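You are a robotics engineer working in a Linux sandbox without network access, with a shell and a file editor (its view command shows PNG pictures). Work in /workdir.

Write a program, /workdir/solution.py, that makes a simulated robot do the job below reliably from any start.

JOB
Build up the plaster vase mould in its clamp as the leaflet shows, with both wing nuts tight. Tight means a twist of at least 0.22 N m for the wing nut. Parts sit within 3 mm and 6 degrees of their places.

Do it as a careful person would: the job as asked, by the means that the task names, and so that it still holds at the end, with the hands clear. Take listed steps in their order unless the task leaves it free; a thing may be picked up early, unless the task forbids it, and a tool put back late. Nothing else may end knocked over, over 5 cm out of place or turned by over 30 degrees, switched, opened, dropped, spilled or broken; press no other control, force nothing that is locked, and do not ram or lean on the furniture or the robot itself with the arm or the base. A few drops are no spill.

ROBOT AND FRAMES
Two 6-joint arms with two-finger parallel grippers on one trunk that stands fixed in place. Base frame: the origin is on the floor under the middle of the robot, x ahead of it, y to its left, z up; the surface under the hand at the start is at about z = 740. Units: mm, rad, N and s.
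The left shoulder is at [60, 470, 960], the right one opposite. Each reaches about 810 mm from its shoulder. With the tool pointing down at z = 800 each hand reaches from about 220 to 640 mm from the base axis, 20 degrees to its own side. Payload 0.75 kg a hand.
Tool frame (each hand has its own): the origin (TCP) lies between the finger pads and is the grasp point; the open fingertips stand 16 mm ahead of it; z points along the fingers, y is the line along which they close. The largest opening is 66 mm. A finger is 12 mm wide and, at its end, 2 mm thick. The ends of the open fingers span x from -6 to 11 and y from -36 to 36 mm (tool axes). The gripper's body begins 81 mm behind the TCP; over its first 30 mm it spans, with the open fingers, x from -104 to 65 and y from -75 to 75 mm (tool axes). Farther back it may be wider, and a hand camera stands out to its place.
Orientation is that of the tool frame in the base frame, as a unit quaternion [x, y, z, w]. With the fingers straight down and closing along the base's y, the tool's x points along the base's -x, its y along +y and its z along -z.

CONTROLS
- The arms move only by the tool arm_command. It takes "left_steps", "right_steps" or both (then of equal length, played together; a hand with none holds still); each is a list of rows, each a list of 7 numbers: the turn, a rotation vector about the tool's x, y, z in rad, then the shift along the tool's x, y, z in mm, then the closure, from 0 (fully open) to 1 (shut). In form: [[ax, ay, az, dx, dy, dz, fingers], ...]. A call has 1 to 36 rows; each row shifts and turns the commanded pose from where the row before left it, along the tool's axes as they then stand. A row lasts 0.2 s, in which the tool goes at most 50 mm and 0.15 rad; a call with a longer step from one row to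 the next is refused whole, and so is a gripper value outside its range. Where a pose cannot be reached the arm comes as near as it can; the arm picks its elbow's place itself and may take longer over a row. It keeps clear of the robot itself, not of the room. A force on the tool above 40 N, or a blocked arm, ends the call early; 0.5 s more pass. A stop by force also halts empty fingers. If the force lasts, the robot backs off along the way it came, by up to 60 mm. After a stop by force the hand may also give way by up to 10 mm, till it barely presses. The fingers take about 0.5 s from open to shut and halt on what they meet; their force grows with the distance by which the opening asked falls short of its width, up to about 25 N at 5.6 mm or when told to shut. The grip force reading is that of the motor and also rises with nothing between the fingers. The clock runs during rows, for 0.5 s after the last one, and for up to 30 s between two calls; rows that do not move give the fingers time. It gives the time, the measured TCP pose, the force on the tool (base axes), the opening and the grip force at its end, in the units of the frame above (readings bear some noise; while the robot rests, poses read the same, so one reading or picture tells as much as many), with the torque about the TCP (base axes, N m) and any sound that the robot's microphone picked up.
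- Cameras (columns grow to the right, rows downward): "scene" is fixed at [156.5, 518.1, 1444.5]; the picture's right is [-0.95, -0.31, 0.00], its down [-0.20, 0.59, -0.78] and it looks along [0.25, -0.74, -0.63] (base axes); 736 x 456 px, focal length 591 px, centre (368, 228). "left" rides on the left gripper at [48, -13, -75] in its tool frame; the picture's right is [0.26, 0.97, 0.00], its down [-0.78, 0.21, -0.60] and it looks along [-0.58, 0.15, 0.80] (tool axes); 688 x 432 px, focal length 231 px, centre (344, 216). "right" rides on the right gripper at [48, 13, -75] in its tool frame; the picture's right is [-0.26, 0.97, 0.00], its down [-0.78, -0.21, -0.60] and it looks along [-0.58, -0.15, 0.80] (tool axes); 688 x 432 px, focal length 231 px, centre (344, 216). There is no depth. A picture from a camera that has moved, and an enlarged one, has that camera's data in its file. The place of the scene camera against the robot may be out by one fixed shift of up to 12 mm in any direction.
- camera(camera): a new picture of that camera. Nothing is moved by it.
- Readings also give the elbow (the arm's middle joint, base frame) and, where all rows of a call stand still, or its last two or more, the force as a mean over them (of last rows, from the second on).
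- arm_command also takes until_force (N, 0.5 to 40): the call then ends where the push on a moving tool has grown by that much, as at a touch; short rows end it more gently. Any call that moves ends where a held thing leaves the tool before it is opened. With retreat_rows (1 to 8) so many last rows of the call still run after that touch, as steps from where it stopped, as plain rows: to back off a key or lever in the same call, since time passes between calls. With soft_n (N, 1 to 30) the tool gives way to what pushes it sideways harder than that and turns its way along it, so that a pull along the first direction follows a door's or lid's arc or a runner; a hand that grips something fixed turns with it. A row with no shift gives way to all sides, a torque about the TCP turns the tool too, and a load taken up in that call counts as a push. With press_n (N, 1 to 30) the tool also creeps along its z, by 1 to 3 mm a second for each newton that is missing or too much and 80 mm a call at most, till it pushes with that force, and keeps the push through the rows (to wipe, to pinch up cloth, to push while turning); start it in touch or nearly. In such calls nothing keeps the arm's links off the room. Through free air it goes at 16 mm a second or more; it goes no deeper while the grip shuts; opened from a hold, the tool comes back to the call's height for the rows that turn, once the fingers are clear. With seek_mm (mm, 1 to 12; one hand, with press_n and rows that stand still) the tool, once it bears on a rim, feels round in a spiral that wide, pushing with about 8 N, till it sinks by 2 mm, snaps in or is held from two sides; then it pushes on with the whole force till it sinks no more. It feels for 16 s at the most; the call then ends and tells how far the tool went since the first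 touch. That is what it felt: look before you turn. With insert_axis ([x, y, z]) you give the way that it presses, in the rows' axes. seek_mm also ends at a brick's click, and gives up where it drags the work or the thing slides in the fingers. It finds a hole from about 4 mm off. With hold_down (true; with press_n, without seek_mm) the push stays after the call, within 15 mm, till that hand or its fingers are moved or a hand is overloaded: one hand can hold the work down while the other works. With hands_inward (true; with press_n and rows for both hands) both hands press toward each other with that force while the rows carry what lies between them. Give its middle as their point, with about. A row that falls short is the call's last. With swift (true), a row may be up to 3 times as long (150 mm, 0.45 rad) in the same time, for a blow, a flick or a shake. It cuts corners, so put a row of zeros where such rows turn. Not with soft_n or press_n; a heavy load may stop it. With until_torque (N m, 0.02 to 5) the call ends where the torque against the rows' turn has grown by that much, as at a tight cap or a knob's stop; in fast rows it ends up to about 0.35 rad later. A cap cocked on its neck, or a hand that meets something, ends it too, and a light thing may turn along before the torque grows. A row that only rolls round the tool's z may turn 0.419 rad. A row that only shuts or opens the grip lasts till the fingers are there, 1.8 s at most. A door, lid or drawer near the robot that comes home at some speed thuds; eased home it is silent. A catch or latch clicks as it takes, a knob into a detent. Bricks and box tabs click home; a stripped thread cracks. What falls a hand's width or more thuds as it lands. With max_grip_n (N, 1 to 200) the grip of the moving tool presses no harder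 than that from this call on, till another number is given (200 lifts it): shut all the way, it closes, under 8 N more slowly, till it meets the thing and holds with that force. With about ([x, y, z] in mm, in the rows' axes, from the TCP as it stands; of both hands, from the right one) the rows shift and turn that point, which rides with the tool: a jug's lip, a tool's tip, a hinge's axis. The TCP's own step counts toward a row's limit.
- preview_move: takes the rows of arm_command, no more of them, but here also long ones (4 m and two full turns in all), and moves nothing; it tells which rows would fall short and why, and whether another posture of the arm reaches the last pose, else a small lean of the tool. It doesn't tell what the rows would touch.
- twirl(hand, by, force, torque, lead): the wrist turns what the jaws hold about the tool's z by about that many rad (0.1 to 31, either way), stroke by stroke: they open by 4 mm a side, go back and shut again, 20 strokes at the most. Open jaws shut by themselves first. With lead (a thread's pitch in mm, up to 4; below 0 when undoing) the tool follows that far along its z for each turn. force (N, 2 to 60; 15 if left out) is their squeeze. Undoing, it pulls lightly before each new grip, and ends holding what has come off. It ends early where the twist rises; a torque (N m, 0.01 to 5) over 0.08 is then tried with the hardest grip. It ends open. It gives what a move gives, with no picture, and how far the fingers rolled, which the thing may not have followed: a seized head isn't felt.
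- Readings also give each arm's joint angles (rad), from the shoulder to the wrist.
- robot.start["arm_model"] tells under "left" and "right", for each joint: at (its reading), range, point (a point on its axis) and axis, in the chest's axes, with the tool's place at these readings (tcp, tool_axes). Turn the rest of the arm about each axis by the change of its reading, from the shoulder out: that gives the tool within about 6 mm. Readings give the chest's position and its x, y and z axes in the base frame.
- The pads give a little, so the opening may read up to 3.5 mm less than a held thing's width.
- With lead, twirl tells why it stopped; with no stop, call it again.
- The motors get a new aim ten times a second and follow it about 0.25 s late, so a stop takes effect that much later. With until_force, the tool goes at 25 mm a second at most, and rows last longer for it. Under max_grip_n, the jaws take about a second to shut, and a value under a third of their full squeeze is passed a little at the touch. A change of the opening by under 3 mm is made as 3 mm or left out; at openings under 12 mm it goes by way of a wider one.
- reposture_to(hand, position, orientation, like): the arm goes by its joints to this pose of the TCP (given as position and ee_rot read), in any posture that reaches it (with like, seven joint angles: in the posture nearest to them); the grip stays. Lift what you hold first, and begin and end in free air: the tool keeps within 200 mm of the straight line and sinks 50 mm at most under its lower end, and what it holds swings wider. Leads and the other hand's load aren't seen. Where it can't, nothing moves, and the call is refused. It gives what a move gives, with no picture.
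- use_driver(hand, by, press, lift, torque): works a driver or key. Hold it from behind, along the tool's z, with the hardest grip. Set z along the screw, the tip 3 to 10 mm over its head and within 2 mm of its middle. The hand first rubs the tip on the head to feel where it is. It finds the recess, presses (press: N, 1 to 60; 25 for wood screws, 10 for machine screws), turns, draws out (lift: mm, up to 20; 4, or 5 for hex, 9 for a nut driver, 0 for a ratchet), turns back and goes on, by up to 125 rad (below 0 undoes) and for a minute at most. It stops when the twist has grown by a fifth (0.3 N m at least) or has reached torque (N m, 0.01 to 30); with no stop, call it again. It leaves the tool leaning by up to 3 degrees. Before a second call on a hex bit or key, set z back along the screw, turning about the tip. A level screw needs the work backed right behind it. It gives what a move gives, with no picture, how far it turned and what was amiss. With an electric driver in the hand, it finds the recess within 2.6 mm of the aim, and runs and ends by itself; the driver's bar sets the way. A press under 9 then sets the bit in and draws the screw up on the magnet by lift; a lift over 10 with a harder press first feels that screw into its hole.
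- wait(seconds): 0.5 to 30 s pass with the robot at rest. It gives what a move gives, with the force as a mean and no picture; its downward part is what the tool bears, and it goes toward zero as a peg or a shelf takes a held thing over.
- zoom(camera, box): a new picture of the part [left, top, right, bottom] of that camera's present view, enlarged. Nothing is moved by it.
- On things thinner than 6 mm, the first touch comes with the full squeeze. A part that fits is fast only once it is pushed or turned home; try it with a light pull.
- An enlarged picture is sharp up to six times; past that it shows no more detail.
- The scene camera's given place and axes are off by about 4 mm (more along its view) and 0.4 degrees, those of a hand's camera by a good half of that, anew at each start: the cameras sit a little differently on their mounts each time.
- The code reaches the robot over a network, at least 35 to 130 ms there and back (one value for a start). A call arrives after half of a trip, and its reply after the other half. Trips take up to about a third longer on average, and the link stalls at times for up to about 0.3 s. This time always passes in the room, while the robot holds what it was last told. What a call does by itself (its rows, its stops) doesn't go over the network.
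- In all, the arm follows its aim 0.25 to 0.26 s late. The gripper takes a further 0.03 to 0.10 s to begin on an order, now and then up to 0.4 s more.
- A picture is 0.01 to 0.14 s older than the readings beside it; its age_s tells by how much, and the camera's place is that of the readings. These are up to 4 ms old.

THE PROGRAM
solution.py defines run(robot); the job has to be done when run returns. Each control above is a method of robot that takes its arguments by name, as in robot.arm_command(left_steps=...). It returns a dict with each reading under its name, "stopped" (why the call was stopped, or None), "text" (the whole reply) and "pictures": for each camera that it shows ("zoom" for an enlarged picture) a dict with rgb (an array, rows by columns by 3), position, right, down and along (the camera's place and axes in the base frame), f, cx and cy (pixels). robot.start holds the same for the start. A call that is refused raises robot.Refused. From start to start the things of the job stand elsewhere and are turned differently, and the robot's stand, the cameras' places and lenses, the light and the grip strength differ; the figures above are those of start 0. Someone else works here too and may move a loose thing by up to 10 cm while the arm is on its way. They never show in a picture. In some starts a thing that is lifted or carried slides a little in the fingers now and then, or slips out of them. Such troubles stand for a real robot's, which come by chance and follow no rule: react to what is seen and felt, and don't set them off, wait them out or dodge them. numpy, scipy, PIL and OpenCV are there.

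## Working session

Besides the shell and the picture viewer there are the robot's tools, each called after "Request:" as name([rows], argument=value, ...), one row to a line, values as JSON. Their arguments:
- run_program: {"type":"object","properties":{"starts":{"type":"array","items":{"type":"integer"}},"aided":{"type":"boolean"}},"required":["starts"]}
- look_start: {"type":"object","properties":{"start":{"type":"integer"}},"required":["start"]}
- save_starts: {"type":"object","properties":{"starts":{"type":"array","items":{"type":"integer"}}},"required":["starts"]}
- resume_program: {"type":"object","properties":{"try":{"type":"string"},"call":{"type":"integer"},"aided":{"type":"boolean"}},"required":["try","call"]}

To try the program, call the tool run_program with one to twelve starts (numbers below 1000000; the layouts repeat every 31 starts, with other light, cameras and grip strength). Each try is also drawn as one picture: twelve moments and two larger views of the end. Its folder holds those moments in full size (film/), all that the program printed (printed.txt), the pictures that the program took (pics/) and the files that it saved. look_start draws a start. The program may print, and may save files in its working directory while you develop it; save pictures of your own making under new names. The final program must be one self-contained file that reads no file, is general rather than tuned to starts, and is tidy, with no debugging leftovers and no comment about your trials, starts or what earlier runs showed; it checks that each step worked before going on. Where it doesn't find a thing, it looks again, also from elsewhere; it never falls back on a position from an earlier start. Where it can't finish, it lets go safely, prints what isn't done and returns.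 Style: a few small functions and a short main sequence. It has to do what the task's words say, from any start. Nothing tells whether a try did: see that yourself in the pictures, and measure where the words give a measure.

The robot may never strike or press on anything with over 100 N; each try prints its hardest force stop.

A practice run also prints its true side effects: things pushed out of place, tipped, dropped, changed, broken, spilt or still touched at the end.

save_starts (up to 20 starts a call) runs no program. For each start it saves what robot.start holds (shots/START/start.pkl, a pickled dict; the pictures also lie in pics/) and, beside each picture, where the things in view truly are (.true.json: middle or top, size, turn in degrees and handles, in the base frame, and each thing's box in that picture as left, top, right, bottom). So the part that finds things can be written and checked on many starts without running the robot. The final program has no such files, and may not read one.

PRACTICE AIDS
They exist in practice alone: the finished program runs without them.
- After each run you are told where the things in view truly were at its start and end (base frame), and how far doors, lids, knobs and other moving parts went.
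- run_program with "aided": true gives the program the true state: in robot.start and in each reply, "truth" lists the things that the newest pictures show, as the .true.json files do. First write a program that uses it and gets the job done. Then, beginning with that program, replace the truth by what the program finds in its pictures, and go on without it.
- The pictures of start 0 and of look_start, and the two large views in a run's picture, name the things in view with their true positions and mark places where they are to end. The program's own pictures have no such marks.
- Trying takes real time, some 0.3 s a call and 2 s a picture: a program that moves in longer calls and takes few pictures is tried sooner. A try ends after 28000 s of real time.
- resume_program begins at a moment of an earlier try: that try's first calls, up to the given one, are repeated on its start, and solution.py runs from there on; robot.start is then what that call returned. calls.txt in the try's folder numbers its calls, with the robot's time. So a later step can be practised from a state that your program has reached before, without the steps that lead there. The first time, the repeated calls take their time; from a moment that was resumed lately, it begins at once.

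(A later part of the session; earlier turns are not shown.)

```bash
cd /workdir && ls src dev && wc -l src/*.py && cat build.sh && cat src/s1*.py src/s2*.py src/s3*.py
```

```text
dev:
acc.py
bench.py
bias.py
bias2.py
crop.py
e1.py
e2.py
e3.py
e4.py
e5.py
e6.py
fitgeo.py
geo.pkl
geo0.py
hand.pkl
harness.py
insp.py
insp2.py
jq.py
kin0.py
lay.pkl
lib0.py
mem.py
mont.py
nutset.py
off.py
picks.py
refit.py
res.py
sits.py
state.py
sub.py
sum.sh
t1.py
t2.py
t3.py
t4.py
t5.py
t6.py
t7.py
tdet.py
top.py
tplan.py
tplan2.py
tr.py
truth.py
vis0.py
why.py
x1.py
x2.py
x3.py
x4.py
x5.py
x6.py
x7.py

src:
s1_geom.py
s2_shapes.py
s3_arm.py
s4_vision.py
s5_world.py
s6_search.py
s7_plan.py
s8_skills.py
s9_main.py
   96 src/s1_geom.py
  219 src/s2_shapes.py
  187 src/s3_arm.py
  119 src/s4_vision.py
  160 src/s5_world.py
  102 src/s6_search.py
  331 src/s7_plan.py
  592 src/s8_skills.py
   98 src/s9_main.py
 1904 total
#!/bin/bash
cd /workdir; cat src/s[0-9]*.py "$@" > solution.py; python3 -c "import ast;ast.parse(open('solution.py').read())"; python3 -m pyflakes solution.py 2>/dev/null | head; wc -l solution.py
"""Builds the plaster vase mould in its clamp and tightens both wing nuts.

Every part has a small edge model. The hand cameras fit these models, and one
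filter keeps both the parts' poses and each arm's true kinematics up to date.
Units: mm and rad. Poses are 4 x 4 matrices, or stacks of them.
"""
import collections
import contextlib
import functools
import itertools

import cv2
import numpy as np
from numpy.linalg import inv, norm
from scipy.spatial import ConvexHull
from scipy.spatial.transform import Rotation

TABLE = 740.0
OPEN = 66.0
TIPS = np.array([3.0, 0, 12])
ROD_X, ROD_TOP = 82.0, 162.0
SNUG, TIGHT = .25, .4
X, Y, Z = 0, 1, 2
PI = np.pi
DEG = PI / 180


class Trouble(Exception):
    """A step did not work."""


class Slid(Trouble):
    """The held thing has moved in the fingers, so that its way has to be planned anew."""


class NoWay(Trouble):
    """No chain of grasps brings a thing to its place."""


# ------------------------------------------------------------------ poses

def shift(x=0.0, y=0.0, z=0.0):
    p = np.stack(np.broadcast_arrays(x, y, z), -1)
    T = np.tile(np.eye(4), p.shape[:-1] + (1, 1))
    T[..., :3, 3] = p
    return T


def turn(axis, angle):
    T = np.tile(np.eye(4), np.shape(angle) + (1, 1))
    i, j = (axis + 1) % 3, (axis + 2) % 3
    T[..., i, i] = T[..., j, j] = np.cos(angle)
    T[..., j, i] = np.sin(angle)
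    T[..., i, j] = -T[..., j, i]
    return T


def pose(v):
    """Pose from a shift and a rotation vector."""
    v = np.array(v, float)
    T = shift(v[..., 0], v[..., 1], v[..., 2])
    T[..., :3, :3] = Rotation.from_rotvec(v[..., 3:]).as_matrix()
    return T


def vector(T):
    """Shift and rotation vector of a pose."""
    return np.concatenate([T[..., :3, 3], Rotation.from_matrix(T[..., :3, :3]).as_rotvec()], -1)


def nudge(T, v):
    """T shifted, and turned about its own origin, along the outer axes."""
    D = pose(v)
    out = D @ T
    out[..., :3, 3] = T[..., :3, 3] + D[..., :3, 3]
    return out


def apply(T, points):
    return points @ np.swapaxes(T[..., :3, :3], -1, -2) + T[..., None, :3, 3]


def line(A, B, step=5.0):
    """Poses along the straight way from A to B, without A."""
    v = np.r_[B[:3, 3] - A[:3, 3], vector(B @ inv(A))[3:]]
    n = int(max(norm(v[:3]), 150 * norm(v[3:])) / step) + 1
    return nudge(A, np.arange(1, n + 1)[:, None] / n * v)


def heading(T):
    return np.arctan2(T[..., 1, 0], T[..., 0, 0])


def wrap(angle, period=2 * PI):
    return (angle + period / 2) % period - period / 2


# ----------------------------------------------------------------- shapes

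def rect(x0, x1, y0, y1, z):
    return np.array([[x0, y0, z], [x1, y0, z], [x1, y1, z], [x0, y1, z]], float)


def box(a, b, z):
    return rect(-a, a, -b, b, z)


def ring(r, z, x=0, y=0, n=24):
    a = np.arange(n) * 2 * PI / n
    return np.c_[x + r * np.cos(a), y + r * np.sin(a), np.full(n, z)]


def sample(a, b, step):
    """Points along the segments from a to b, and the segment that each lies on."""
    counts = np.maximum(1, np.round(norm(b - a, axis=1) / step)).astype(int)
    i = np.repeat(np.arange(len(a)), counts)
    t = np.concatenate([(np.arange(c) + .5) / c for c in counts])
    return a[i] + t[:, None] * (b - a)[i], i


class Shape:
    """Edges for the cameras to match, and convex solids that hide and obstruct."""

    def __init__(self, colour=None, top=np.inf):
        self.colour, self.top = colour, top
        self.edges, self.solids, self.corners, self.wires = [], [], [], []

    def outline(self, points, facing=(0, 0, 1), closed=True):
        """Edges drawn on a face."""
        points = np.array(points, float)
        pairs = list(zip(points, np.roll(points, -1, 0)))
        self.edges += [(a, b, facing, facing, True) for a, b in (pairs if closed else pairs[:-1])]

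    def block(self, low, high, edges="", solid=True, hole=False):
        """The solid between two rings. edges names its Low, High and Side edges that show;
        a small letter stands for those that show only in outline."""
        low, high = np.array(low), np.array(high)
        middle = (low.mean(0) + high.mean(0)) / 2
        sides = np.cross(np.roll(low, -1, 0) - low, high - low)
        sides *= np.sign(((low - middle) * sides).sum(1))[:, None] * (-1 if hole else 1)
        up = np.tile(high.mean(0) - middle, (len(low), 1))
        kinds = {"l": (low, np.roll(low, -1, 0), sides, -up), "h": (high, np.roll(high, -1, 0), sides, up),
                 "s": (low, high, sides, np.roll(sides, 1, 0))}
        for letter in edges:
            self.edges += [(*edge, letter.isupper()) for edge in zip(*kinds[letter.lower()])]
        if solid and not hole:
            corners = np.vstack([low, high])
            planes = np.unique(ConvexHull(corners).equations.round(4), axis=0)
            self.solids.append((planes, corners.min(0), corners.max(0)))
            self.corners.append(corners)
            self.wires += [sample(a, b, 7)[0] for a, b, _, _ in kinds.values()] + [corners]

    def done(self, step=2.0):
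        self.wire = np.vstack(self.wires)
        self.low, self.high = self.wire.min(0), self.wire.max(0)
        self.middle = (self.low + self.high) / 2
        self.radius = norm(self.wire - self.middle, axis=1).max()
        if self.edges:
            a, b, one, other, sharp = (np.array(column) for column in zip(*self.edges))
            points, i = sample(a, b, step)
            mixed = np.argsort(np.arange(len(i)) * .618034 % 1)
            i, self.points, self.step = i[mixed], points[mixed], step
            self.edge, self.along = i, ((b - a) / norm(b - a, axis=1)[:, None])[i]
            self.faces, self.sharp = np.array([one[i], other[i]], float), sharp[i]
        return self

    def lowest(self, T):
        """How far the shape is above the table at poses T."""
        return (T[..., 2, :3] @ np.vstack(self.corners).T).min(-1) + T[..., 2, 3] - TABLE

    def facing(self, eye, which=slice(None)):
        """Which edge points are turned towards an eye, or each of several."""
        one, other = (eye @ F.T > (F * self.points[which]).sum(1) for F in self.faces[:, which])
        return (one != other) | (one & self.sharp[which])

    def hides(self, points, eye, grow=-.15):
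        hidden = np.zeros(len(points), bool)
        for planes, _, _ in self.solids:
            a, b = (p @ planes[:, :3].T + planes[:, 3] - grow for p in (points, eye))
            t = a / np.where(a == b, 1e-9, a - b)
            enter = np.where(a > 0, np.where(b > 0, 2, t), 0).max(1)
            hidden |= enter < np.where((a <= 0) & (b > 0), t, 1).min(1)
        return hidden

    def gaps(self, points, limit):
        """For each row of points, about its least distance from the solids, if under limit."""
        gaps = np.full(len(points), float(limit))
        rows, columns = np.nonzero(((points > self.low - limit) & (points < self.high + limit)).all(-1))
        points = points[rows, columns]
        for planes, low, high in self.solids:
            near = ((points > low - limit) & (points < high + limit)).all(-1)
            np.minimum.at(gaps, rows[near], (points[near] @ planes[:, :3].T + planes[:, 3]).max(1))
        return gaps


def clamp_shape():
    s = Shape("wood", top=18)
    s.block(box(104.6, 61.7, 0), box(104.6, 61.7, 17), "LHS")
    s.block(box(66.9, 50.9, 17), box(66.9, 50.9, 25.2), "LHS")
    s.outline(box(59, 42.8, 25.2))
    for x in (-ROD_X, ROD_X):
        s.block(ring(3.8, 24, x, n=12), ring(3.8, 131.4, x, n=12), "s")
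        s.block(ring(3.7, 139, x, n=12), ring(3.7, ROD_TOP - 1.5, x, n=12), "hs")
        for z in (17, 131.4):
            s.block(ring(7.4, z, x, n=6), ring(7.4, z + 6.6, x, n=6), "LHs")
        for y in (-49.1, 49.1):
            s.outline(ring(3.8, 18.3, 92.2 * np.sign(x), y, 12))
    return s.done()


def foot_shape():
    s = Shape("plaster", top=18)
    s.block(box(56.2, 40.2, 0), box(56.2, 40.2, 17.2), "LS")
    s.block(ring(18, 17.2), ring(18, 26.8), "LHs")
    for side in (-1, 1):
        s.block(*(rect(side * x, side * 56.2, -40.2, 40.2, z) for x, z in ((44.4, 17.2), (46.3, 24.4))), "HS")
        s.outline([[-44.4, side * 40.2, 17.2], [44.4, side * 40.2, 17.2]], closed=False)
    return s.done()


def half_shape():
    s = Shape("plaster")
    levels = [(44, 40, 0), (44, 40, 44.6), (41.1, 37.2, 44.6), (41.1, 37.2, 61.5), (39.2, 35.2, 80)]
    for low, high, edges in ((0, 1, "LS"), (2, 3, "S"), (3, 4, "S")):
        s.block(*(rect(-x, x, 0, y, z) for x, y, z in (levels[low], levels[high])), edges, solid=low == 0)
    for side in (-1, 1):
        s.block(rect(side * 15, side * 40.5, 0, 36.6, 44), rect(side * 15, side * 39.2, 0, 35.2, 80))
    s.block(rect(-15, 15, 15, 36.6, 44), rect(-15, 15, 15, 35.2, 80))
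    s.outline(rect(-44, 44, 0, 40, 44.6)[[1, 2, 3, 0]], closed=False)
    s.outline([*rect(-39.2, 39.2, 0, 35.2, 80)[[1, 2, 3, 0]], [-36.5, 0, 80], [-32.5, 4, 80], [-28.5, 0, 80],
               *ring(15, 78.3)[12::-1], [28.8, 0, 80], [32.5, -3.7, 80], [36.2, 0, 80]])
    s.outline([[32.5, -3.7, 0], [32.5, -3.7, 80]], (0, -1, 0), closed=False)
    return s.done()


def band_shape():
    s = Shape("blue")
    s.block(box(45.4, 41.5, .3), box(45.4, 41.5, 15.5), "lhs", solid=False)
    s.block(box(42.5, 38.4, .3), box(41.8, 38, 15.5), "lh", hole=True)
    for side in (-1, 1):
        for wall in ((-45.4, 45.4, side * 38.4, side * 41.5), (side * 42.5, side * 45.4, -41.5, 41.5)):
            s.block(rect(*wall, .3), rect(*wall, 15.5))
        s.block(*(rect(-6.6, 6.6, 1, 15, side * y)[:, [0, 2, 1]] for y in (40, 60.5)), "hs")
    return s.done()


def collar_shape():
    s = Shape("plaster")
    s.block(ring(27.05, 7.3, n=36), ring(27.05, 28.7, n=36), "LHs")
    s.block(ring(14.5, 0), ring(14.5, 7.3), "ls")
    s.outline(ring(18.8, 28.7))
    return s.done()


def bar_shape():
    s = Shape("wood")
    s.block(box(100, 23, 0), box(100, 23, 13.7), "LHS")
    for r, x in ((4.6, -ROD_X), (13.7, 0), (4.6, ROD_X)):
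        s.outline(ring(r, 13.7, x))
        s.outline(ring(r, 0, x), (0, 0, -1))
    return s.done()


def nut_shape():
    s = Shape("brass")
    s.block(ring(8.45, 0), ring(8.45, 11), "lhs")
    s.outline(ring(4.3, 11, n=12))
    s.outline(ring(4.3, 0, n=12), (0, 0, -1))
    wing = (7.5, 3), (17.3, 8.3), (19.1, 18.1), (17.6, 20.6), (12.3, 20.3), (7.25, 11.6)
    for side in (-1, 1):
        s.block(*([[side * x, y, z] for x, z in wing] for y in (-1.8, 1.8)), "lhs")
    return s.done(1.0)


@functools.lru_cache(64)
def finger_shape(opening):
    """The fingers in their tool frame."""
    s = Shape()
    levels = [(-1.7, 8, 0, 1.8, 16.44), (-16.1, 16.1, 4, 19.9, -24), (-23.5, 19, 4.5, 25, -36),
              (-29, 28, 5.5, 26.5, -46), (-29, 28, 5.5, 26.5, -56), (-20, 20, 3, 26.5, -76)]
    for side in (-1, 1):
        rings = [rect(x0, x1, side * (opening / 2 + y0), side * (opening / 2 + y1), z) for x0, x1, y0, y1, z in levels]
        for k in range(len(rings) - 1):
            s.block(rings[k], rings[k + 1], "" if k else "ls")
    return s.done(1.0)


def body_shape():
    """The gripper's body, its camera and the wrist in the tool frame, with a margin."""
    s = Shape()
    for x0, x1, y, z0, z1 in ((-28, 33, 79, -77, -105), (-48, 48, 45, -97, -245),
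                              (-110, -45, 27, -93, -155), (40, 71, 33, -65, -112)):
        s.block(rect(x0, x1, -y, y, z0), rect(x0, x1, -y, y, z1))
    return s.done()


def leaflet_shape():
    s = Shape()
    s.block(rect(0, 250, -210, 210, 0), rect(152, 250, -210, 210, 265))
    s.outline([[3, -210, 2], [3, 210, 2], [156, 210, 265], [156, -210, 265]], (-2, 0, 1))
    s.wires = s.corners
    return s.done()


def fence_shape():
    """Room kept free round the work, measured from the clamp along the base's axes: the second leaflet,
    the other tools on the left and the slab roller on the right."""
    s = Shape()
    s.block(rect(260, 400, 165, 600, 0), rect(165, 400, 165, 600, 275))
    for *ground, height in ((-175, 260, 316, 600, 35), (38, 72, 363, 397, 189),
                            (39, 74, -700, -266, 102), (60, 400, -700, -360, 140)):
        s.block(rect(*ground, 0), rect(*ground, height))
    s.wires = s.corners
    return s.done()


# ------------------------------------------------------------------- arms

class Arm:
    """One arm: its kinematics, what is known of their errors, and its motion."""

    SPREAD = np.r_[[.05] * 6, [.05] * 4, [4] * 3, [.008] * 3, 1.8, 1.8, 4, [.005] * 3, [1] * 3, [.004] * 3]
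    ZERO, FLEX, BASE, MOUNT, DRIFT = slice(0, 6), slice(6, 10), slice(10, 16), slice(16, 22), slice(22, 28)
    SAG, PLAY = np.array([0, -.008, 0, 0, 0, 0]), np.array([.003, .019, .005, .004, .004, .003])

    def __init__(self, robot, side):
        self.robot, self.side, self.sign, self.view = robot, side, 1 if side == "left" else -1, None
        start, model = robot.start, robot.start["arm_model"][side]
        shoulder, elbow, wrist = np.array(model["point"])[[1, 3, 5]]
        self.base = shift(*(shoulder + start["chest position"]))
        self.links = norm(elbow - shoulder), norm(wrist - elbow), norm(model["tcp"] - wrist)
        self.error = np.zeros(len(self.SPREAD))
        self.read(start)
        joints = [0, 1, 3, 4, 5, 6]
        zero = (self.q - np.array(start[side + "_joint angles"])[joints]) * [0, 1, 1, 0, 0, 0]
        self.low, self.high = np.array(model["range"])[joints].T + zero + [[.07], [-.07]]
        self.low[[2, 4]] = .3, .3
        self.aim, self.closure, self.held, self.grasp = self.q.copy(), 0.0, None, None
        self.sag, self.way = self.SAG, np.zeros(6)
        self.lens = inv(self.forward(self.q)) @ camera_pose(start["pictures"][side])

    def frames(self, q):
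        """Frames of the shoulder, elbow, forearm, wrist and tool at joint angles q."""
        q = np.moveaxis(q, -1, 0)
        shoulder = self.base @ turn(Z, q[0]) @ turn(Y, q[1])
        elbow = shoulder @ shift(z=self.links[0]) @ turn(Y, q[2])
        forearm = elbow @ shift(z=self.links[1]) @ turn(Z, q[3])
        wrist = forearm @ turn(Y, q[4])
        return shoulder, elbow, forearm, wrist, wrist @ turn(Z, q[5]) @ shift(z=self.links[2])

    def forward(self, q):
        return self.frames(q)[-1]

    def inverse(self, T):
        a, b, hand = self.links
        x, y, z = np.moveaxis(T[..., :3, 3] - hand * T[..., :3, 2] - self.base[:3, 3], -1, 0)
        bend = np.arccos(np.clip((x * x + y * y + z * z - a * a - b * b) / (2 * a * b), -1, 1))
        pan = np.arctan2(y, x)
        lift = np.arctan2(np.hypot(x, y), z) - np.arctan2(b * np.sin(bend), a + b * np.cos(bend))
        W = turn(Y, -lift - bend) @ turn(Z, -pan) @ T
        return np.stack([pan, lift, bend, np.arctan2(W[..., 1, 2], W[..., 0, 2]),
                         np.arccos(np.clip(W[..., 2, 2], -1, 1)), np.arctan2(W[..., 2, 1], -W[..., 2, 0])], -1)

    def slack(self, q, error):
        """How far the joints truly stand from their readings: wrong zeros and bending under weight."""
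        frames = self.frames(q)
        weight = frames[-1][..., :3, 3] - 120 * frames[-1][..., :3, 2]
        lever = [(np.cross(weight - F[..., :3, 3], [0, 0, -1]) * F[..., :3, axis]).sum(-1)
                 for F, axis in zip(frames, (Y, Y, Z, Y))]
        out = error[..., self.ZERO] + 0 * q
        out[..., 1:5] += error[..., self.FLEX] * np.stack(lever, -1) / 500
        return out

    def footing(self, error):
        return self.base @ pose(error[..., self.BASE]) @ inv(self.base)

    def tool(self, q=None, error=None):
        """True pose of the tool at readings q."""
        q, error = self.q if q is None else q, self.error if error is None else error
        return self.footing(error) @ self.forward(q + self.slack(q, error)) @ pose(error[..., self.DRIFT])

    def joints(self, T):
        """Readings at which the tool truly stands at T, and whether the arm can go there."""
        true = self.inverse(inv(self.footing(self.error)) @ T @ inv(pose(self.error[self.DRIFT])))
        q = true - self.slack(true - self.slack(true, self.error), self.error)
        return q, ((q > self.low) & (q < self.high)).all(-1) & (true[..., 2] > .1)

    def read(self, reply):
        T = shift(*reply[self.side + "_position"])
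        T[:3, :3] = Rotation.from_quat(reply[self.side + "_ee_rot"]).as_matrix()
        self.reply, self.q = reply, self.inverse(T)
        self.width, self.twist = reply[self.side + "_gripper_width"], -T[:3, 2] @ reply[self.side + "_ft_torque"]

    def rows(self, aim):
        """Rows that take the joints' aim to a new one."""
        limit = .4 if np.allclose(aim[:5], self.aim[:5], atol=1e-9) else .14
        for count in itertools.count(2):
            T = self.forward(np.linspace(self.aim, aim, count))
            steps = vector(inv(T[:-1]) @ T[1:]).round(7)
            if norm(steps[:, :3], axis=1).max() < 45 and norm(steps[:, 3:], axis=1).max() < limit:
                self.aim = np.array(aim)
                return [[*v[3:], *v[:3], self.closure] for v in steps.tolist()]

    def send(self, aims, **options):
        """Plays joint aims as rows. Returns why it was stopped, or None."""
        rows = [row for aim in aims for row in self.rows(aim)]
        for i in range(0, len(rows), 36):
            self.read(self.robot.arm_command(**{self.side + "_steps": rows[i:i + 36]}, **options))
            if self.reply["stopped"]:
                self.aim = self.q.copy()
                return self.reply["stopped"]
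        return None

    def lag(self):
        """How far the joints rest from their aim, beyond their friction."""
        return self.aim - self.q - self.PLAY * self.way

    def settle(self, share):
        """Learns the sag in free air. Too large a lag means that the robot has changed the aim itself."""
        self.sag = self.sag + share * (self.lag() - self.sag)
        if (abs(self.lag() - self.SAG) > [.02, .045, .03, .025, .025, .025]).any():
            self.aim, self.sag = self.aim - self.lag() + self.SAG, self.SAG

    def follow(self, path, touching=False, **options):
        """Drives the joints along a path, aiming past it by their friction and sag."""
        aims = []
        for step, q in zip(np.diff([self.q, *path], axis=0), path):
            self.way = np.clip(self.way + step / .002, -1, 1)
            aims.append(q + self.sag + self.PLAY * self.way)
        stopped = self.send([*aims, aims[-1]], **options)
        if stopped and not options:
            raise Trouble(f"the {self.side} arm was stopped: {stopped}")
        if not stopped and not touching:
            self.settle(.6)
        return stopped

    def move(self, *poses, step=8.0, **options):
        """Goes straight from pose to pose."""
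        poses = [self.tool(), *poses]
        path, possible = self.joints(np.concatenate([line(A, B, step) for A, B in zip(poses, poses[1:])]))
        if abs(np.diff([self.q, *path], axis=0)).max() > 1 or not np.isfinite(path).all():
            raise Trouble(f"the {self.side} arm cannot go straight there")
        return self.follow(np.clip(path, self.low - [.03, .03, .03, .03, .1, .03], self.high + .03), **options)

    def offset(self, T, point, q=None):
        """The shift of a point of the tool, and the turn, that would bring the tool to T."""
        now = self.tool(q)
        return np.concatenate([(apply(T, point[None]) - apply(now, point[None]))[..., 0, :],
                               vector(T @ inv(now))[..., 3:]], -1)

    def trim(self, T, point, within, tries=8):
        """Corrects the pose until each part of its offset lies within the given bounds.
        The joints move by jerks, so the finer ones do most of it."""
        jerk = np.array([.003, .006, .013, .006, .009, .005])
        for _ in range(tries):
            miss = self.offset(T, point) / within
            if abs(miss).max() < 1 or abs(self.lag() - self.sag).max() > .035:
                break
            J = (miss - self.offset(T, point, self.q + 1e-4 * np.eye(6)) / within).T / 1e-4
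            choices = []
            for used in itertools.product((0, 1), repeat=6):
                K = J * used
                step = np.linalg.solve(K.T @ K + 200 * np.eye(6), K.T @ miss)
                left = ((miss - K @ step) ** 2).sum() + ((K * jerk) ** 2).sum() / 12 + 200 * step @ step
                choices.append((left, used, step))
            step = min(choices[1:])[2]
            step *= min(1, .04 / abs(step).max())
            way = np.where(abs(step) > 1e-6, np.sign(step), self.way)
            aim = self.aim + step + self.PLAY * (way - self.way)
            self.way = way
            if self.send([aim, aim]):
                raise Trouble(f"the {self.side} arm was stopped: {self.reply['stopped']}")
        return abs(self.offset(T, point) / within).max() < 1

    def raised(self, q, up):
        """Joints q with the hand raised by the shoulder alone, which moves it without sideways jerks."""
        return q - np.multiply.outer(up, np.eye(6)[1]) / norm((self.forward(q) - self.base)[:2, 3])

    def sink(self, depth):
        """Lowers the hand by the shoulder alone, till it has gone that deep or bears lightly on something."""
        floor = self.tool()[2, 3] - depth
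        self.follow(self.raised(self.q, -np.linspace(0, depth, int(abs(depth) / 2) + 2)[1:]), touching=True)
        for _ in range(2):
            if self.tool()[2, 3] > floor + 1.5:
                self.send(self.raised(self.aim, [-1.5, -3, -3]))

    def roll(self, by, **options):
        """Turns the last joint alone, slowly. Returns why it was stopped, or None."""
        turns = np.linspace(0, by, int(abs(by) / .13) + 2)[1:]
        self.way[5] = np.sign(by)
        return self.send(self.aim + np.outer([*turns, by], np.eye(6)[5]), **options)

    def grip(self, opening, force=200):
        self.closure = float(np.clip(1 - opening / OPEN, 0, 1))
        self.send([self.aim] * 3, max_grip_n=force)


def camera_pose(picture):
    T = shift(*picture["position"])
    T[:3, :3] = Rotation.from_matrix(np.transpose([picture[k] for k in ("right", "down", "along")])).as_matrix()
    return T
```

```bash
cd /workdir && cat src/s4*.py src/s5*.py src/s6*.py
```

```text
# ----------------------------------------------------------------- vision

class View:
    """One picture, prepared for matching edges."""

    def __init__(self, picture):
        self.f, self.centre = picture["f"], np.array([picture["cx"], picture["cy"]]) - .5
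        self.rgb = cv2.GaussianBlur(np.asarray(picture["rgb"], np.float32), (0, 0), .7) + 4
        self.image = 16 * np.sqrt(self.rgb)
        self.size = np.array(self.rgb.shape[1::-1])
        smooth = cv2.GaussianBlur(self.image, (0, 0), .8).clip(0, 255).astype(np.uint8)
        gx, gy = (cv2.Sobel(smooth, cv2.CV_32F, *d) for d in ((1, 0), (0, 1)))
        slope = np.arctan2(2 * (gx * gy).sum(2), (gx * gx - gy * gy).sum(2)) / 2 + PI / 2
        edge = cv2.Canny(smooth, 16, 28, L2gradient=True) > 0
        self.distance = np.array([cv2.distanceTransform(
            np.uint8(~(edge & (abs(wrap(slope - k * PI / 8, PI)) < .3))), cv2.DIST_L2, 3) for k in range(8)])

    def project(self, points):
        return self.f * points[..., :2] / np.maximum(points[..., 2:], 1) + self.centre

    def inside(self, pixels):
        return ((pixels > 3) & (pixels < self.size - 4)).all(-1)

    def index(self, pixels):
        return tuple(np.moveaxis(np.clip(pixels + .5, 0, self.size - 1).astype(int), -1, 0)[::-1])

    def trace(self, shape, M, which):
        """Pixels of some edge points of a shape at camera poses M, and the edges' directions there."""
        pixels = self.project(apply(M, shape.points[which]))
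        return pixels, self.project(apply(M, shape.points[which] + shape.along[which])) - pixels

    def closeness(self, shape, M, which, blur):
        """For each pose and edge point: from 0 to 1, how near an edge of the same direction lies."""
        pixels, along = self.trace(shape, M, which)
        slope = np.round(np.arctan2(along[..., 1], along[..., 0]) * 8 / PI).astype(int) % 8
        return self.inside(pixels) / (1 + (self.distance[(slope, *self.index(pixels))] / blur) ** 2)

    def match(self, shape, M, which, reach):
        """For each edge point: how many pixels off the nearest clear edge lies, how clear it is,
        and how that offset changes as the shape moves."""
        pixels, along = self.trace(shape, M, which)
        spacing = norm(along, axis=1) + 1e-9
        along /= spacing[:, None]
        normal = along[:, ::-1] * [1, -1]
        k = np.arange(-reach - 1.5, reach + 1.6, .5)
        across = pixels[:, None] + k[:, None] * normal[:, None]
        profile = sum(cv2.remap(self.image, np.float32(across + s * along[:, None]), None, cv2.INTER_LINEAR,
                                borderMode=cv2.BORDER_REPLICATE) for s in (-1.5, 0, 1.5)) / 3
        step = norm(profile[:, 2:] - profile[:, :-2], axis=2) / 3 ** .5
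        before, here, after, k = step[:, :-2], step[:, 1:-1], step[:, 2:], k[2:-2]
        merit = (here >= after) * (here > before) * (here > 2) * np.sqrt(np.minimum(here, 25))
        merit = merit * np.exp(-.5 * (k / (.6 * reach)) ** 2)
        best = np.arange(len(pixels)), merit.argmax(1)
        a, b, c = before[best], here[best], after[best]
        offset = k[best[1]] + .5 * np.clip(.5 * (a - c) / np.minimum(a - 2 * b + c, -1e-6), -1, 1)
        weight = (merit[best] > 0) * np.sqrt(np.minimum(b, 12) / 12) * np.minimum(1, spacing * shape.step / 4)
        P = apply(M, shape.points[which])
        pull = np.c_[normal, -(normal * P[:, :2]).sum(1) / P[:, 2]] * self.f / P[:, 2:] @ M[:3, :3]
        return offset, weight, np.c_[pull, np.cross(shape.points[which], pull)]


def visible(view, shape, M, blockers):
    """Edge points of a shape that the picture shows. blockers are (shape, camera pose, margin)."""
    points = apply(M, shape.points)
    which = np.flatnonzero(shape.facing(inv(M)[:3, 3]) & (points[:, 2] > 20) & view.inside(view.project(points)))
    for other, N, margin in [(shape, M, -.15), *blockers]:
        back = inv(N)
        which = which[~other.hides(apply(back, points[which]), back[:3, 3], margin)]
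    return which


def climb(view, shape, M, root, which):
    """Coarse search among the poses M @ pose(root @ u), with u of unit spread. Returns the best u."""
    random, best = np.random.default_rng(0), np.zeros((1, 6))
    pixels = view.trace(shape, M @ pose(np.vstack([np.zeros(6), root.T])), which[:60])[0]
    spread = np.sqrt(((pixels[1:] - pixels[0]) ** 2).sum((0, 2)).mean())
    width = 1.0
    while spread * width > 1.5:
        count = int(np.clip(150 * spread * width, 300, 4000))
        u = np.vstack([best, best[random.integers(len(best), size=count)] + width * random.normal(size=(count, 6))])
        score = view.closeness(shape, M @ pose(u @ root.T), which[:120], 1 + spread * width / 5).mean(1)
        best = u[np.argsort(.004 * (u * u).sum(1) - score)[:12]]
        width /= 2
    return best[0]


def normal_equations(offset, weight, J, edge):
    """Least squares for matched edge points, of which those on one edge share part of their error."""
    A, shared = np.c_[J, offset], weight * (np.unique(edge)[:, None] == edge)
    N = A.T * weight @ A - (shared @ A).T / (shared.sum(1) + .25 ** -2) @ (shared @ A)
    return N[:6, :6], N[:6, 6]


Fit = collections.namedtuple("Fit", "H b support evidence")


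def fit(view, shape, M, covariance, blockers, first_blockers):
    """Fits a shape, thought to lie at camera pose M. Gives the information matrix and vector for its
    offset from M and the share of its edges found; or None if it is out of sight."""
    which = visible(view, shape, M, first_blockers)
    if len(which) < 25:
        return None
    root = np.linalg.cholesky(covariance + 1e-12 * np.eye(6))
    u = climb(view, shape, M, root, which)
    for reach in (4, 3, 2.5, 2, 2):
        found = M @ pose(root @ u)
        if reach in (4, 2.5):
            which = visible(view, shape, found, blockers)
            if len(which) < 25:
                return None
        offset, weight, J = view.match(shape, found, which, reach)
        support = np.mean((weight > 0) & (abs(offset) < 1.2))
        H, b = normal_equations(offset, weight / (1 + (offset / (.35 * reach)) ** 2) ** 2 / .5 ** 2, J, shape.edge[which])
        b = b + H @ root @ u
        u = np.linalg.solve(root.T @ H @ root + np.eye(6), root.T @ b)
    trust = inv(np.eye(6) + H * np.repeat([.15, .0015], 3) ** 2)
    return Fit(trust @ H, trust @ b, support, (support - .5) * len(which))


# ------------------------------------------------------------------ world

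LYING = shift(z=8.45) @ turn(X, PI / 2)
NUT_RESTS = [LYING, np.eye(4), LYING @ turn(Z, .36), LYING @ turn(Z, -.36),
             shift(y=-11) @ turn(X, .6) @ shift(y=11) @ LYING]


class Thing:
    """A part. Its pose is in the base frame, or in its holder's tool frame; None while it is lost.
    rests are the ways it can lie on the table; until it is disturbed it lies in the first."""

    def __init__(self, name, shape, rests=(np.eye(4),)):
        self.name, self.shape, self.rests = name, shape, rests
        self.pose = self.holder = self.slot = self.seat = None
        self.support, self.relays, self.misses, self.placed, self.disturbed = 0.0, 0, 0, False, False

    def on_table(self, spread):
        """Spread of its pose where it lies loose."""
        rolls = self.disturbed and len(self.rests) > 1
        return [spread, spread, .6, 2, 2, spread + 12, 12] if rolls else [spread, spread, .2, .2, .2, spread]


class World:
    """What is known of the arms and the things, with one covariance for all of it."""

    def __init__(self, robot):
        self.robot = robot
        self.arms = [Arm(robot, side) for side in ("right", "left")]
        self.clamp, self.foot = Thing("clamp", clamp_shape()), Thing("foot piece", foot_shape())
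        self.halves = [Thing("mould half", half_shape()) for _ in range(2)]
        self.band, self.collar = Thing("band", band_shape()), Thing("collar", collar_shape())
        self.bar = Thing("bar", bar_shape())
        self.nuts = [Thing("wing nut", nut_shape(), NUT_RESTS) for _ in range(2)]
        self.things = [self.clamp, self.bar, self.band, self.foot, *self.halves, self.collar, *self.nuts]
        self.fingers = Thing("fingers", None)
        start = 0
        for item in [*self.arms, *self.things, self.fingers]:
            item.slot = np.arange(start, start + (len(Arm.SPREAD) if item in self.arms else 6))
            start += len(item.slot)
        self.covariance = np.diag(np.r_[Arm.SPREAD, Arm.SPREAD, np.zeros(start - 2 * len(Arm.SPREAD))] ** 2)
        self.leaflet = shift(125, -55)
        self.last = {arm: arm.tool() for arm in self.arms}

    def put(self, thing, T, spread, holder=None):
        """Takes a thing to be at T, give or take spread: mm along and degrees about the outer axes,
        and perhaps degrees about its own z."""
        thing.pose, thing.holder = T, holder
        self.covariance[thing.slot, :] = self.covariance[:, thing.slot] = 0
        self.loosen(thing, spread)

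    def loosen(self, thing, spread, axis=None):
        """Allows for a thing having moved; one that is held turns about the fingertips. axis stands in for its z."""
        axes = np.vstack([np.diag(np.repeat([1, DEG], 3)), np.r_[0, 0, 0, thing.pose[:3, 2] if axis is None else axis] * DEG])
        root = np.array(spread)[:, None] * axes[:len(spread)]
        if thing.holder:
            root[3:, :3] = np.cross(root[3:, 3:], thing.pose[:3, 3] - TIPS)
        self.covariance[np.ix_(thing.slot, thing.slot)] += root.T @ root

    def jostle(self, by):
        """Allows for the things in the clamp having been pushed about by some mm; the foot piece hardly gives."""
        for thing in self.things:
            if thing.placed and thing.pose is not None:
                self.loosen(thing, min(by, .6 if thing is self.foot else by) * np.array([1, 1, .15, .15, .15, .6]))

    def where(self, thing):
        return thing.holder.tool() @ thing.pose if thing.holder else thing.pose

    def camera(self, arm):
        return arm.tool() @ arm.lens @ pose(arm.error[Arm.MOUNT])

    def other(self, arm):
        return self.arms[arm is self.arms[0]]

    def relative(self, arm, thing):
        """A thing's pose before an arm's camera, and how it changes with the filter's state."""
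        slots = np.r_[self.arms[0].slot, self.arms[1].slot, thing.slot]
        steps = 1e-5 * np.eye(len(slots) + 1, len(slots), -1)
        error = {a: a.error + steps[:, a.slot] for a in self.arms}
        T = nudge(thing.pose, steps[:, -6:])
        if thing.holder:
            T = thing.holder.tool(error=error[thing.holder]) @ T
        M = inv(arm.tool(error=error[arm]) @ arm.lens @ pose(error[arm][:, Arm.MOUNT])) @ T
        G = np.zeros((6, len(self.covariance)))
        G[:, slots] = vector(inv(M[0]) @ M[1:]).T / 1e-5
        return M[0], G

    def blockers(self, arm, but=None):
        back = inv(self.camera(arm))
        found = [(t.shape, back @ self.where(t), .5) for t in self.things if t.pose is not None and t is not but]
        hands = [a for a in self.arms if (a.held or a is arm) and not (but is self.fingers and a is but.holder)]
        return [(finger_shape(a.width), back @ a.tool(), 1.5) for a in hands] + found

    def compare(self, arm, thing, anew=False):
        """Fits one thing in an arm's last picture; None if it is out of sight. anew also tries it
        as if nothing but the fingers hid it, for it may lie elsewhere than thought."""
        M, G = self.relative(arm, thing)
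        blockers = self.blockers(arm, thing)
        fits = [fit(arm.view, thing.shape, M, G @ self.covariance @ G.T, blockers, first)
                for first in (blockers, blockers[:1])[:1 + anew]]
        return max(filter(None, fits), key=lambda found: found.evidence, default=None), G

    def measure(self, arm, thing, anew=False):
        """Learns from a thing in an arm's last picture. Returns whether it is there; None if it is out of sight."""
        found, G = self.compare(arm, thing, anew)
        thing.support = found.support if found else 0.0
        if thing.support > .5:
            self.learn(G, found.H, found.b)
        return found and found.support > .5

    def choose(self, arm, thing, guesses):
        """Takes that one of some (pose, spread, bonus) which an arm's last picture bears out best.
        Returns whether the thing is clearly there."""
        def merit(guess):
            self.put(thing, *guess[:2])
            found = self.compare(arm, thing)[0]
            return guess[2] - np.log(1.05 - found.support) if found else -np.inf

        self.put(thing, *max(guesses, key=merit)[:2])
        self.measure(arm, thing)
        return thing.support > .6

    def learn(self, G, H, b):
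        P = self.covariance
        gain = P @ G.T @ inv(np.eye(6) + H @ G @ P @ G.T)
        P = P - gain @ H @ G @ P
        self.covariance, change = (P + P.T) / 2, gain @ b
        for other in self.arms:
            other.error += change[other.slot]
        for other in self.things:
            if other.pose is not None:
                other.pose = nudge(other.pose, change[other.slot])

    def moved(self, arm):
        """Lets the local part of an arm's error fade with the way since its last picture."""
        v = vector(inv(self.last[arm]) @ arm.tool())
        keep, slot = np.exp(-.05 - (norm(v[:3]) + 150 * norm(v[3:])) / 200), arm.slot[Arm.DRIFT]
        arm.error[Arm.DRIFT] *= keep
        self.covariance[slot, :] *= keep
        self.covariance[:, slot] *= keep
        self.covariance[slot, slot] += (1 - keep ** 2) * Arm.SPREAD[Arm.DRIFT] ** 2
        self.last[arm] = arm.tool()

    def doubt(self, arm):
        """Allows for an arm standing farther from its place than usual."""
        slot = arm.slot[Arm.DRIFT]
        self.covariance[slot, slot] += (3 * Arm.SPREAD[Arm.DRIFT]) ** 2

    def see(self, arm, anew=None):
        """Measures all that should be in an arm's last picture, nearest first. Returns which things were there."""
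        other, eye = self.other(arm), self.camera(arm)
        if other.held:
            self.doubt(other)
        for hand in [arm] * (not arm.held) + [other] * bool(other.held):
            self.fingers.shape = finger_shape(hand.width)
            self.put(self.fingers, np.eye(4), [.1, .1, .1, .05, .05, .05], hand)
            self.measure(arm, self.fingers)
        known = sorted((t for t in self.things if t.pose is not None), key=lambda t: norm((self.where(t) - eye)[:3, 3]))
        return {thing: self.measure(arm, thing, thing is anew) for thing in known}


# ----------------------------------------------------------------- search

class Shot:
    """A picture with its camera's pose, split by colour for searching."""

    def __init__(self, world, arm, zone):
        view = self.view = arm.view
        self.back = inv(world.camera(arm))
        self.anchor = None if world.clamp.pose is None else self.back @ world.clamp.pose
        self.open = ~self.cover(finger_shape(arm.width), self.back @ arm.tool())
        table = view.project(apply(self.back, lattice(zone, 10, TABLE)))
        table = view.index(table[view.inside(table) & self.open[view.index(table)]])
        level = np.median(view.rgb[table], 0) if len(table[0]) else view.rgb.mean((0, 1))
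        r, g, b = np.moveaxis(np.log(view.rgb / level), 2, 0)
        warm, green = r - b, g - (r + b) / 2
        self.colours = {"blue": warm < -.5, "wood": (abs(warm - .62) < .33) & (green < .13),
                        "brass": (warm > .5) & (green > .14), "plaster": (r + g + b > .6) & (abs(warm) < .22)}

    def cover(self, shape, M):
        mask = silhouette([self.view.project(apply(M, corners)) for corners in shape.corners], self.view.size[::-1])
        return cv2.dilate(mask, np.ones((5, 5))) > 0

    def focus(self, world, colour):
        """Prepares a search for a colour, leaving out the known things that have it."""
        if self.anchor is not None:
            self.back = self.anchor @ inv(world.clamp.pose)
        self.free = self.open.copy()
        for thing in world.things:
            if thing.shape.colour == colour and thing.pose is not None and not thing.holder:
                self.free &= ~self.cover(thing.shape, self.back @ thing.pose)
        self.mask = self.colours[colour] & self.free
        self.near = cv2.dilate(np.uint8(self.mask), np.ones((7, 7))) > 0

    def votes(self, shape, T, count, blur):
        """For each pose: how many of some edge points find an edge of the right colour, and how many could."""
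        M, which = self.back @ T, slice(count)
        eyes = -np.einsum("kji,kj->ki", M[:, :3, :3], M[:, :3, 3])
        pixels = self.view.project(apply(M, shape.points[which]))
        index = self.view.index(pixels)
        shown = shape.facing(eyes, which) & self.view.inside(pixels) & self.free[index]
        found = self.view.closeness(shape, M, which, blur) * (.4 + .6 * self.near[index])
        return np.array([(found * shown).sum(1), shown.sum(1)])


def silhouette(solids, size):
    mask = np.zeros(size, np.uint8)
    for pixels in solids:
        cv2.fillConvexPoly(mask, cv2.convexHull(np.int32(pixels.clip(-9999, 9999).round())), 1)
    return mask


def lattice(zone, step, z):
    (x0, y0), (x1, y1) = zone
    x, y = np.mgrid[x0:x1:step, y0:y1:step]
    return np.c_[x.ravel(), y.ravel(), np.full(x.size, z)]


def likely_places(shape, rest, shots, zone):
    """Poses on the table at which the pictures show a patch of a thing's colour and outline."""
    centre, step = apply(rest, shape.middle[None])[0], np.clip(shape.radius / 10, 3, 7)
    points = lattice(zone, step, TABLE + min(apply(rest, shape.wire)[:, 2].max(), shape.top))
    coloured, shown = np.zeros((2, len(points)))
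    for shot in shots:
        pixels = shot.view.project(apply(shot.back, points))
        inside, index = shot.view.inside(pixels), shot.view.index(pixels)
        coloured, shown = coloured + (inside & shot.mask[index]), shown + (inside & shot.free[index])
    share = (coloured / (shown + .3)).reshape(len(np.unique(points[:, 0])), -1)
    yaws = np.linspace(0, 2 * PI, int(max(24, shape.radius / 1.8)), endpoint=False)
    turned, n = turn(Z, yaws) @ shift(*-centre[:2]) @ rest, int(1.3 * shape.radius / step)
    stamps = [silhouette([apply(T, c)[:, 1::-1] / step + n for c in shape.corners], (2 * n + 1,) * 2) for T in turned]
    match = np.array([cv2.filter2D(share, -1, s - s.mean(), borderType=cv2.BORDER_CONSTANT) for s in stamps])
    yaw, place = np.divmod(np.argsort(-match, None)[:6000], len(points))
    return shift(*points[place, :2].T, TABLE) @ turned[yaw]


def mishaps(world, thing):
    """How a thing that has fallen may lie: leaning on something or on top of it, a half also on its end."""
    tipped = [turn(axis, angle) for axis in (X, Y) for angle in (-.17, .17)]
    T = np.array(tipped + [turn(Y, PI / 2), turn(Y, -PI / 2)] * (thing in world.halves)) @ thing.rests[0]
    return [*shift(z=-thing.shape.lowest(shift(z=TABLE) @ T)) @ T, shift(z=15) @ thing.rests[0]]


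def search(world, thing, shots, zone, fallen=False):
    """The pose on the table that explains the pictures best, and its score from 0 to 1."""
    shape, random = thing.shape, np.random.default_rng(0)
    for shot in shots:
        shot.focus(world, shape.colour)

    def best(T, count, blur, keep):
        found, shown = sum(shot.votes(shape, T, count, blur) for shot in shots)
        score = found / (shown + .06 * count)
        return T[np.argsort(-score)[:keep]], score.max()

    rests = mishaps(world, thing) if fallen else thing.rests[:None if thing.disturbed else 1]
    T = np.concatenate([best(likely_places(shape, rest, shots, zone), 60, 3, 150)[0] for rest in rests])
    spread = np.array([1, 1, .6 * fallen, fallen, fallen, 1]) * np.repeat([1, 1.5 / shape.radius], 3)
    for count, blur, keep, step in np.repeat([(60, 3, 150, 3), (100, 2, 40, 1.5), (200, 1.5, 10, .8)], 1 + 2 * fallen, 0):
        T = best(T, int(count), blur, int(keep))[0]
        T = np.concatenate([T, nudge(np.repeat(T, 16, 0), random.normal(size=(16 * len(T), 6)) * step * spread)])
    T, score = best(T, 400, 1.2, 1)
    return T[0], score
```

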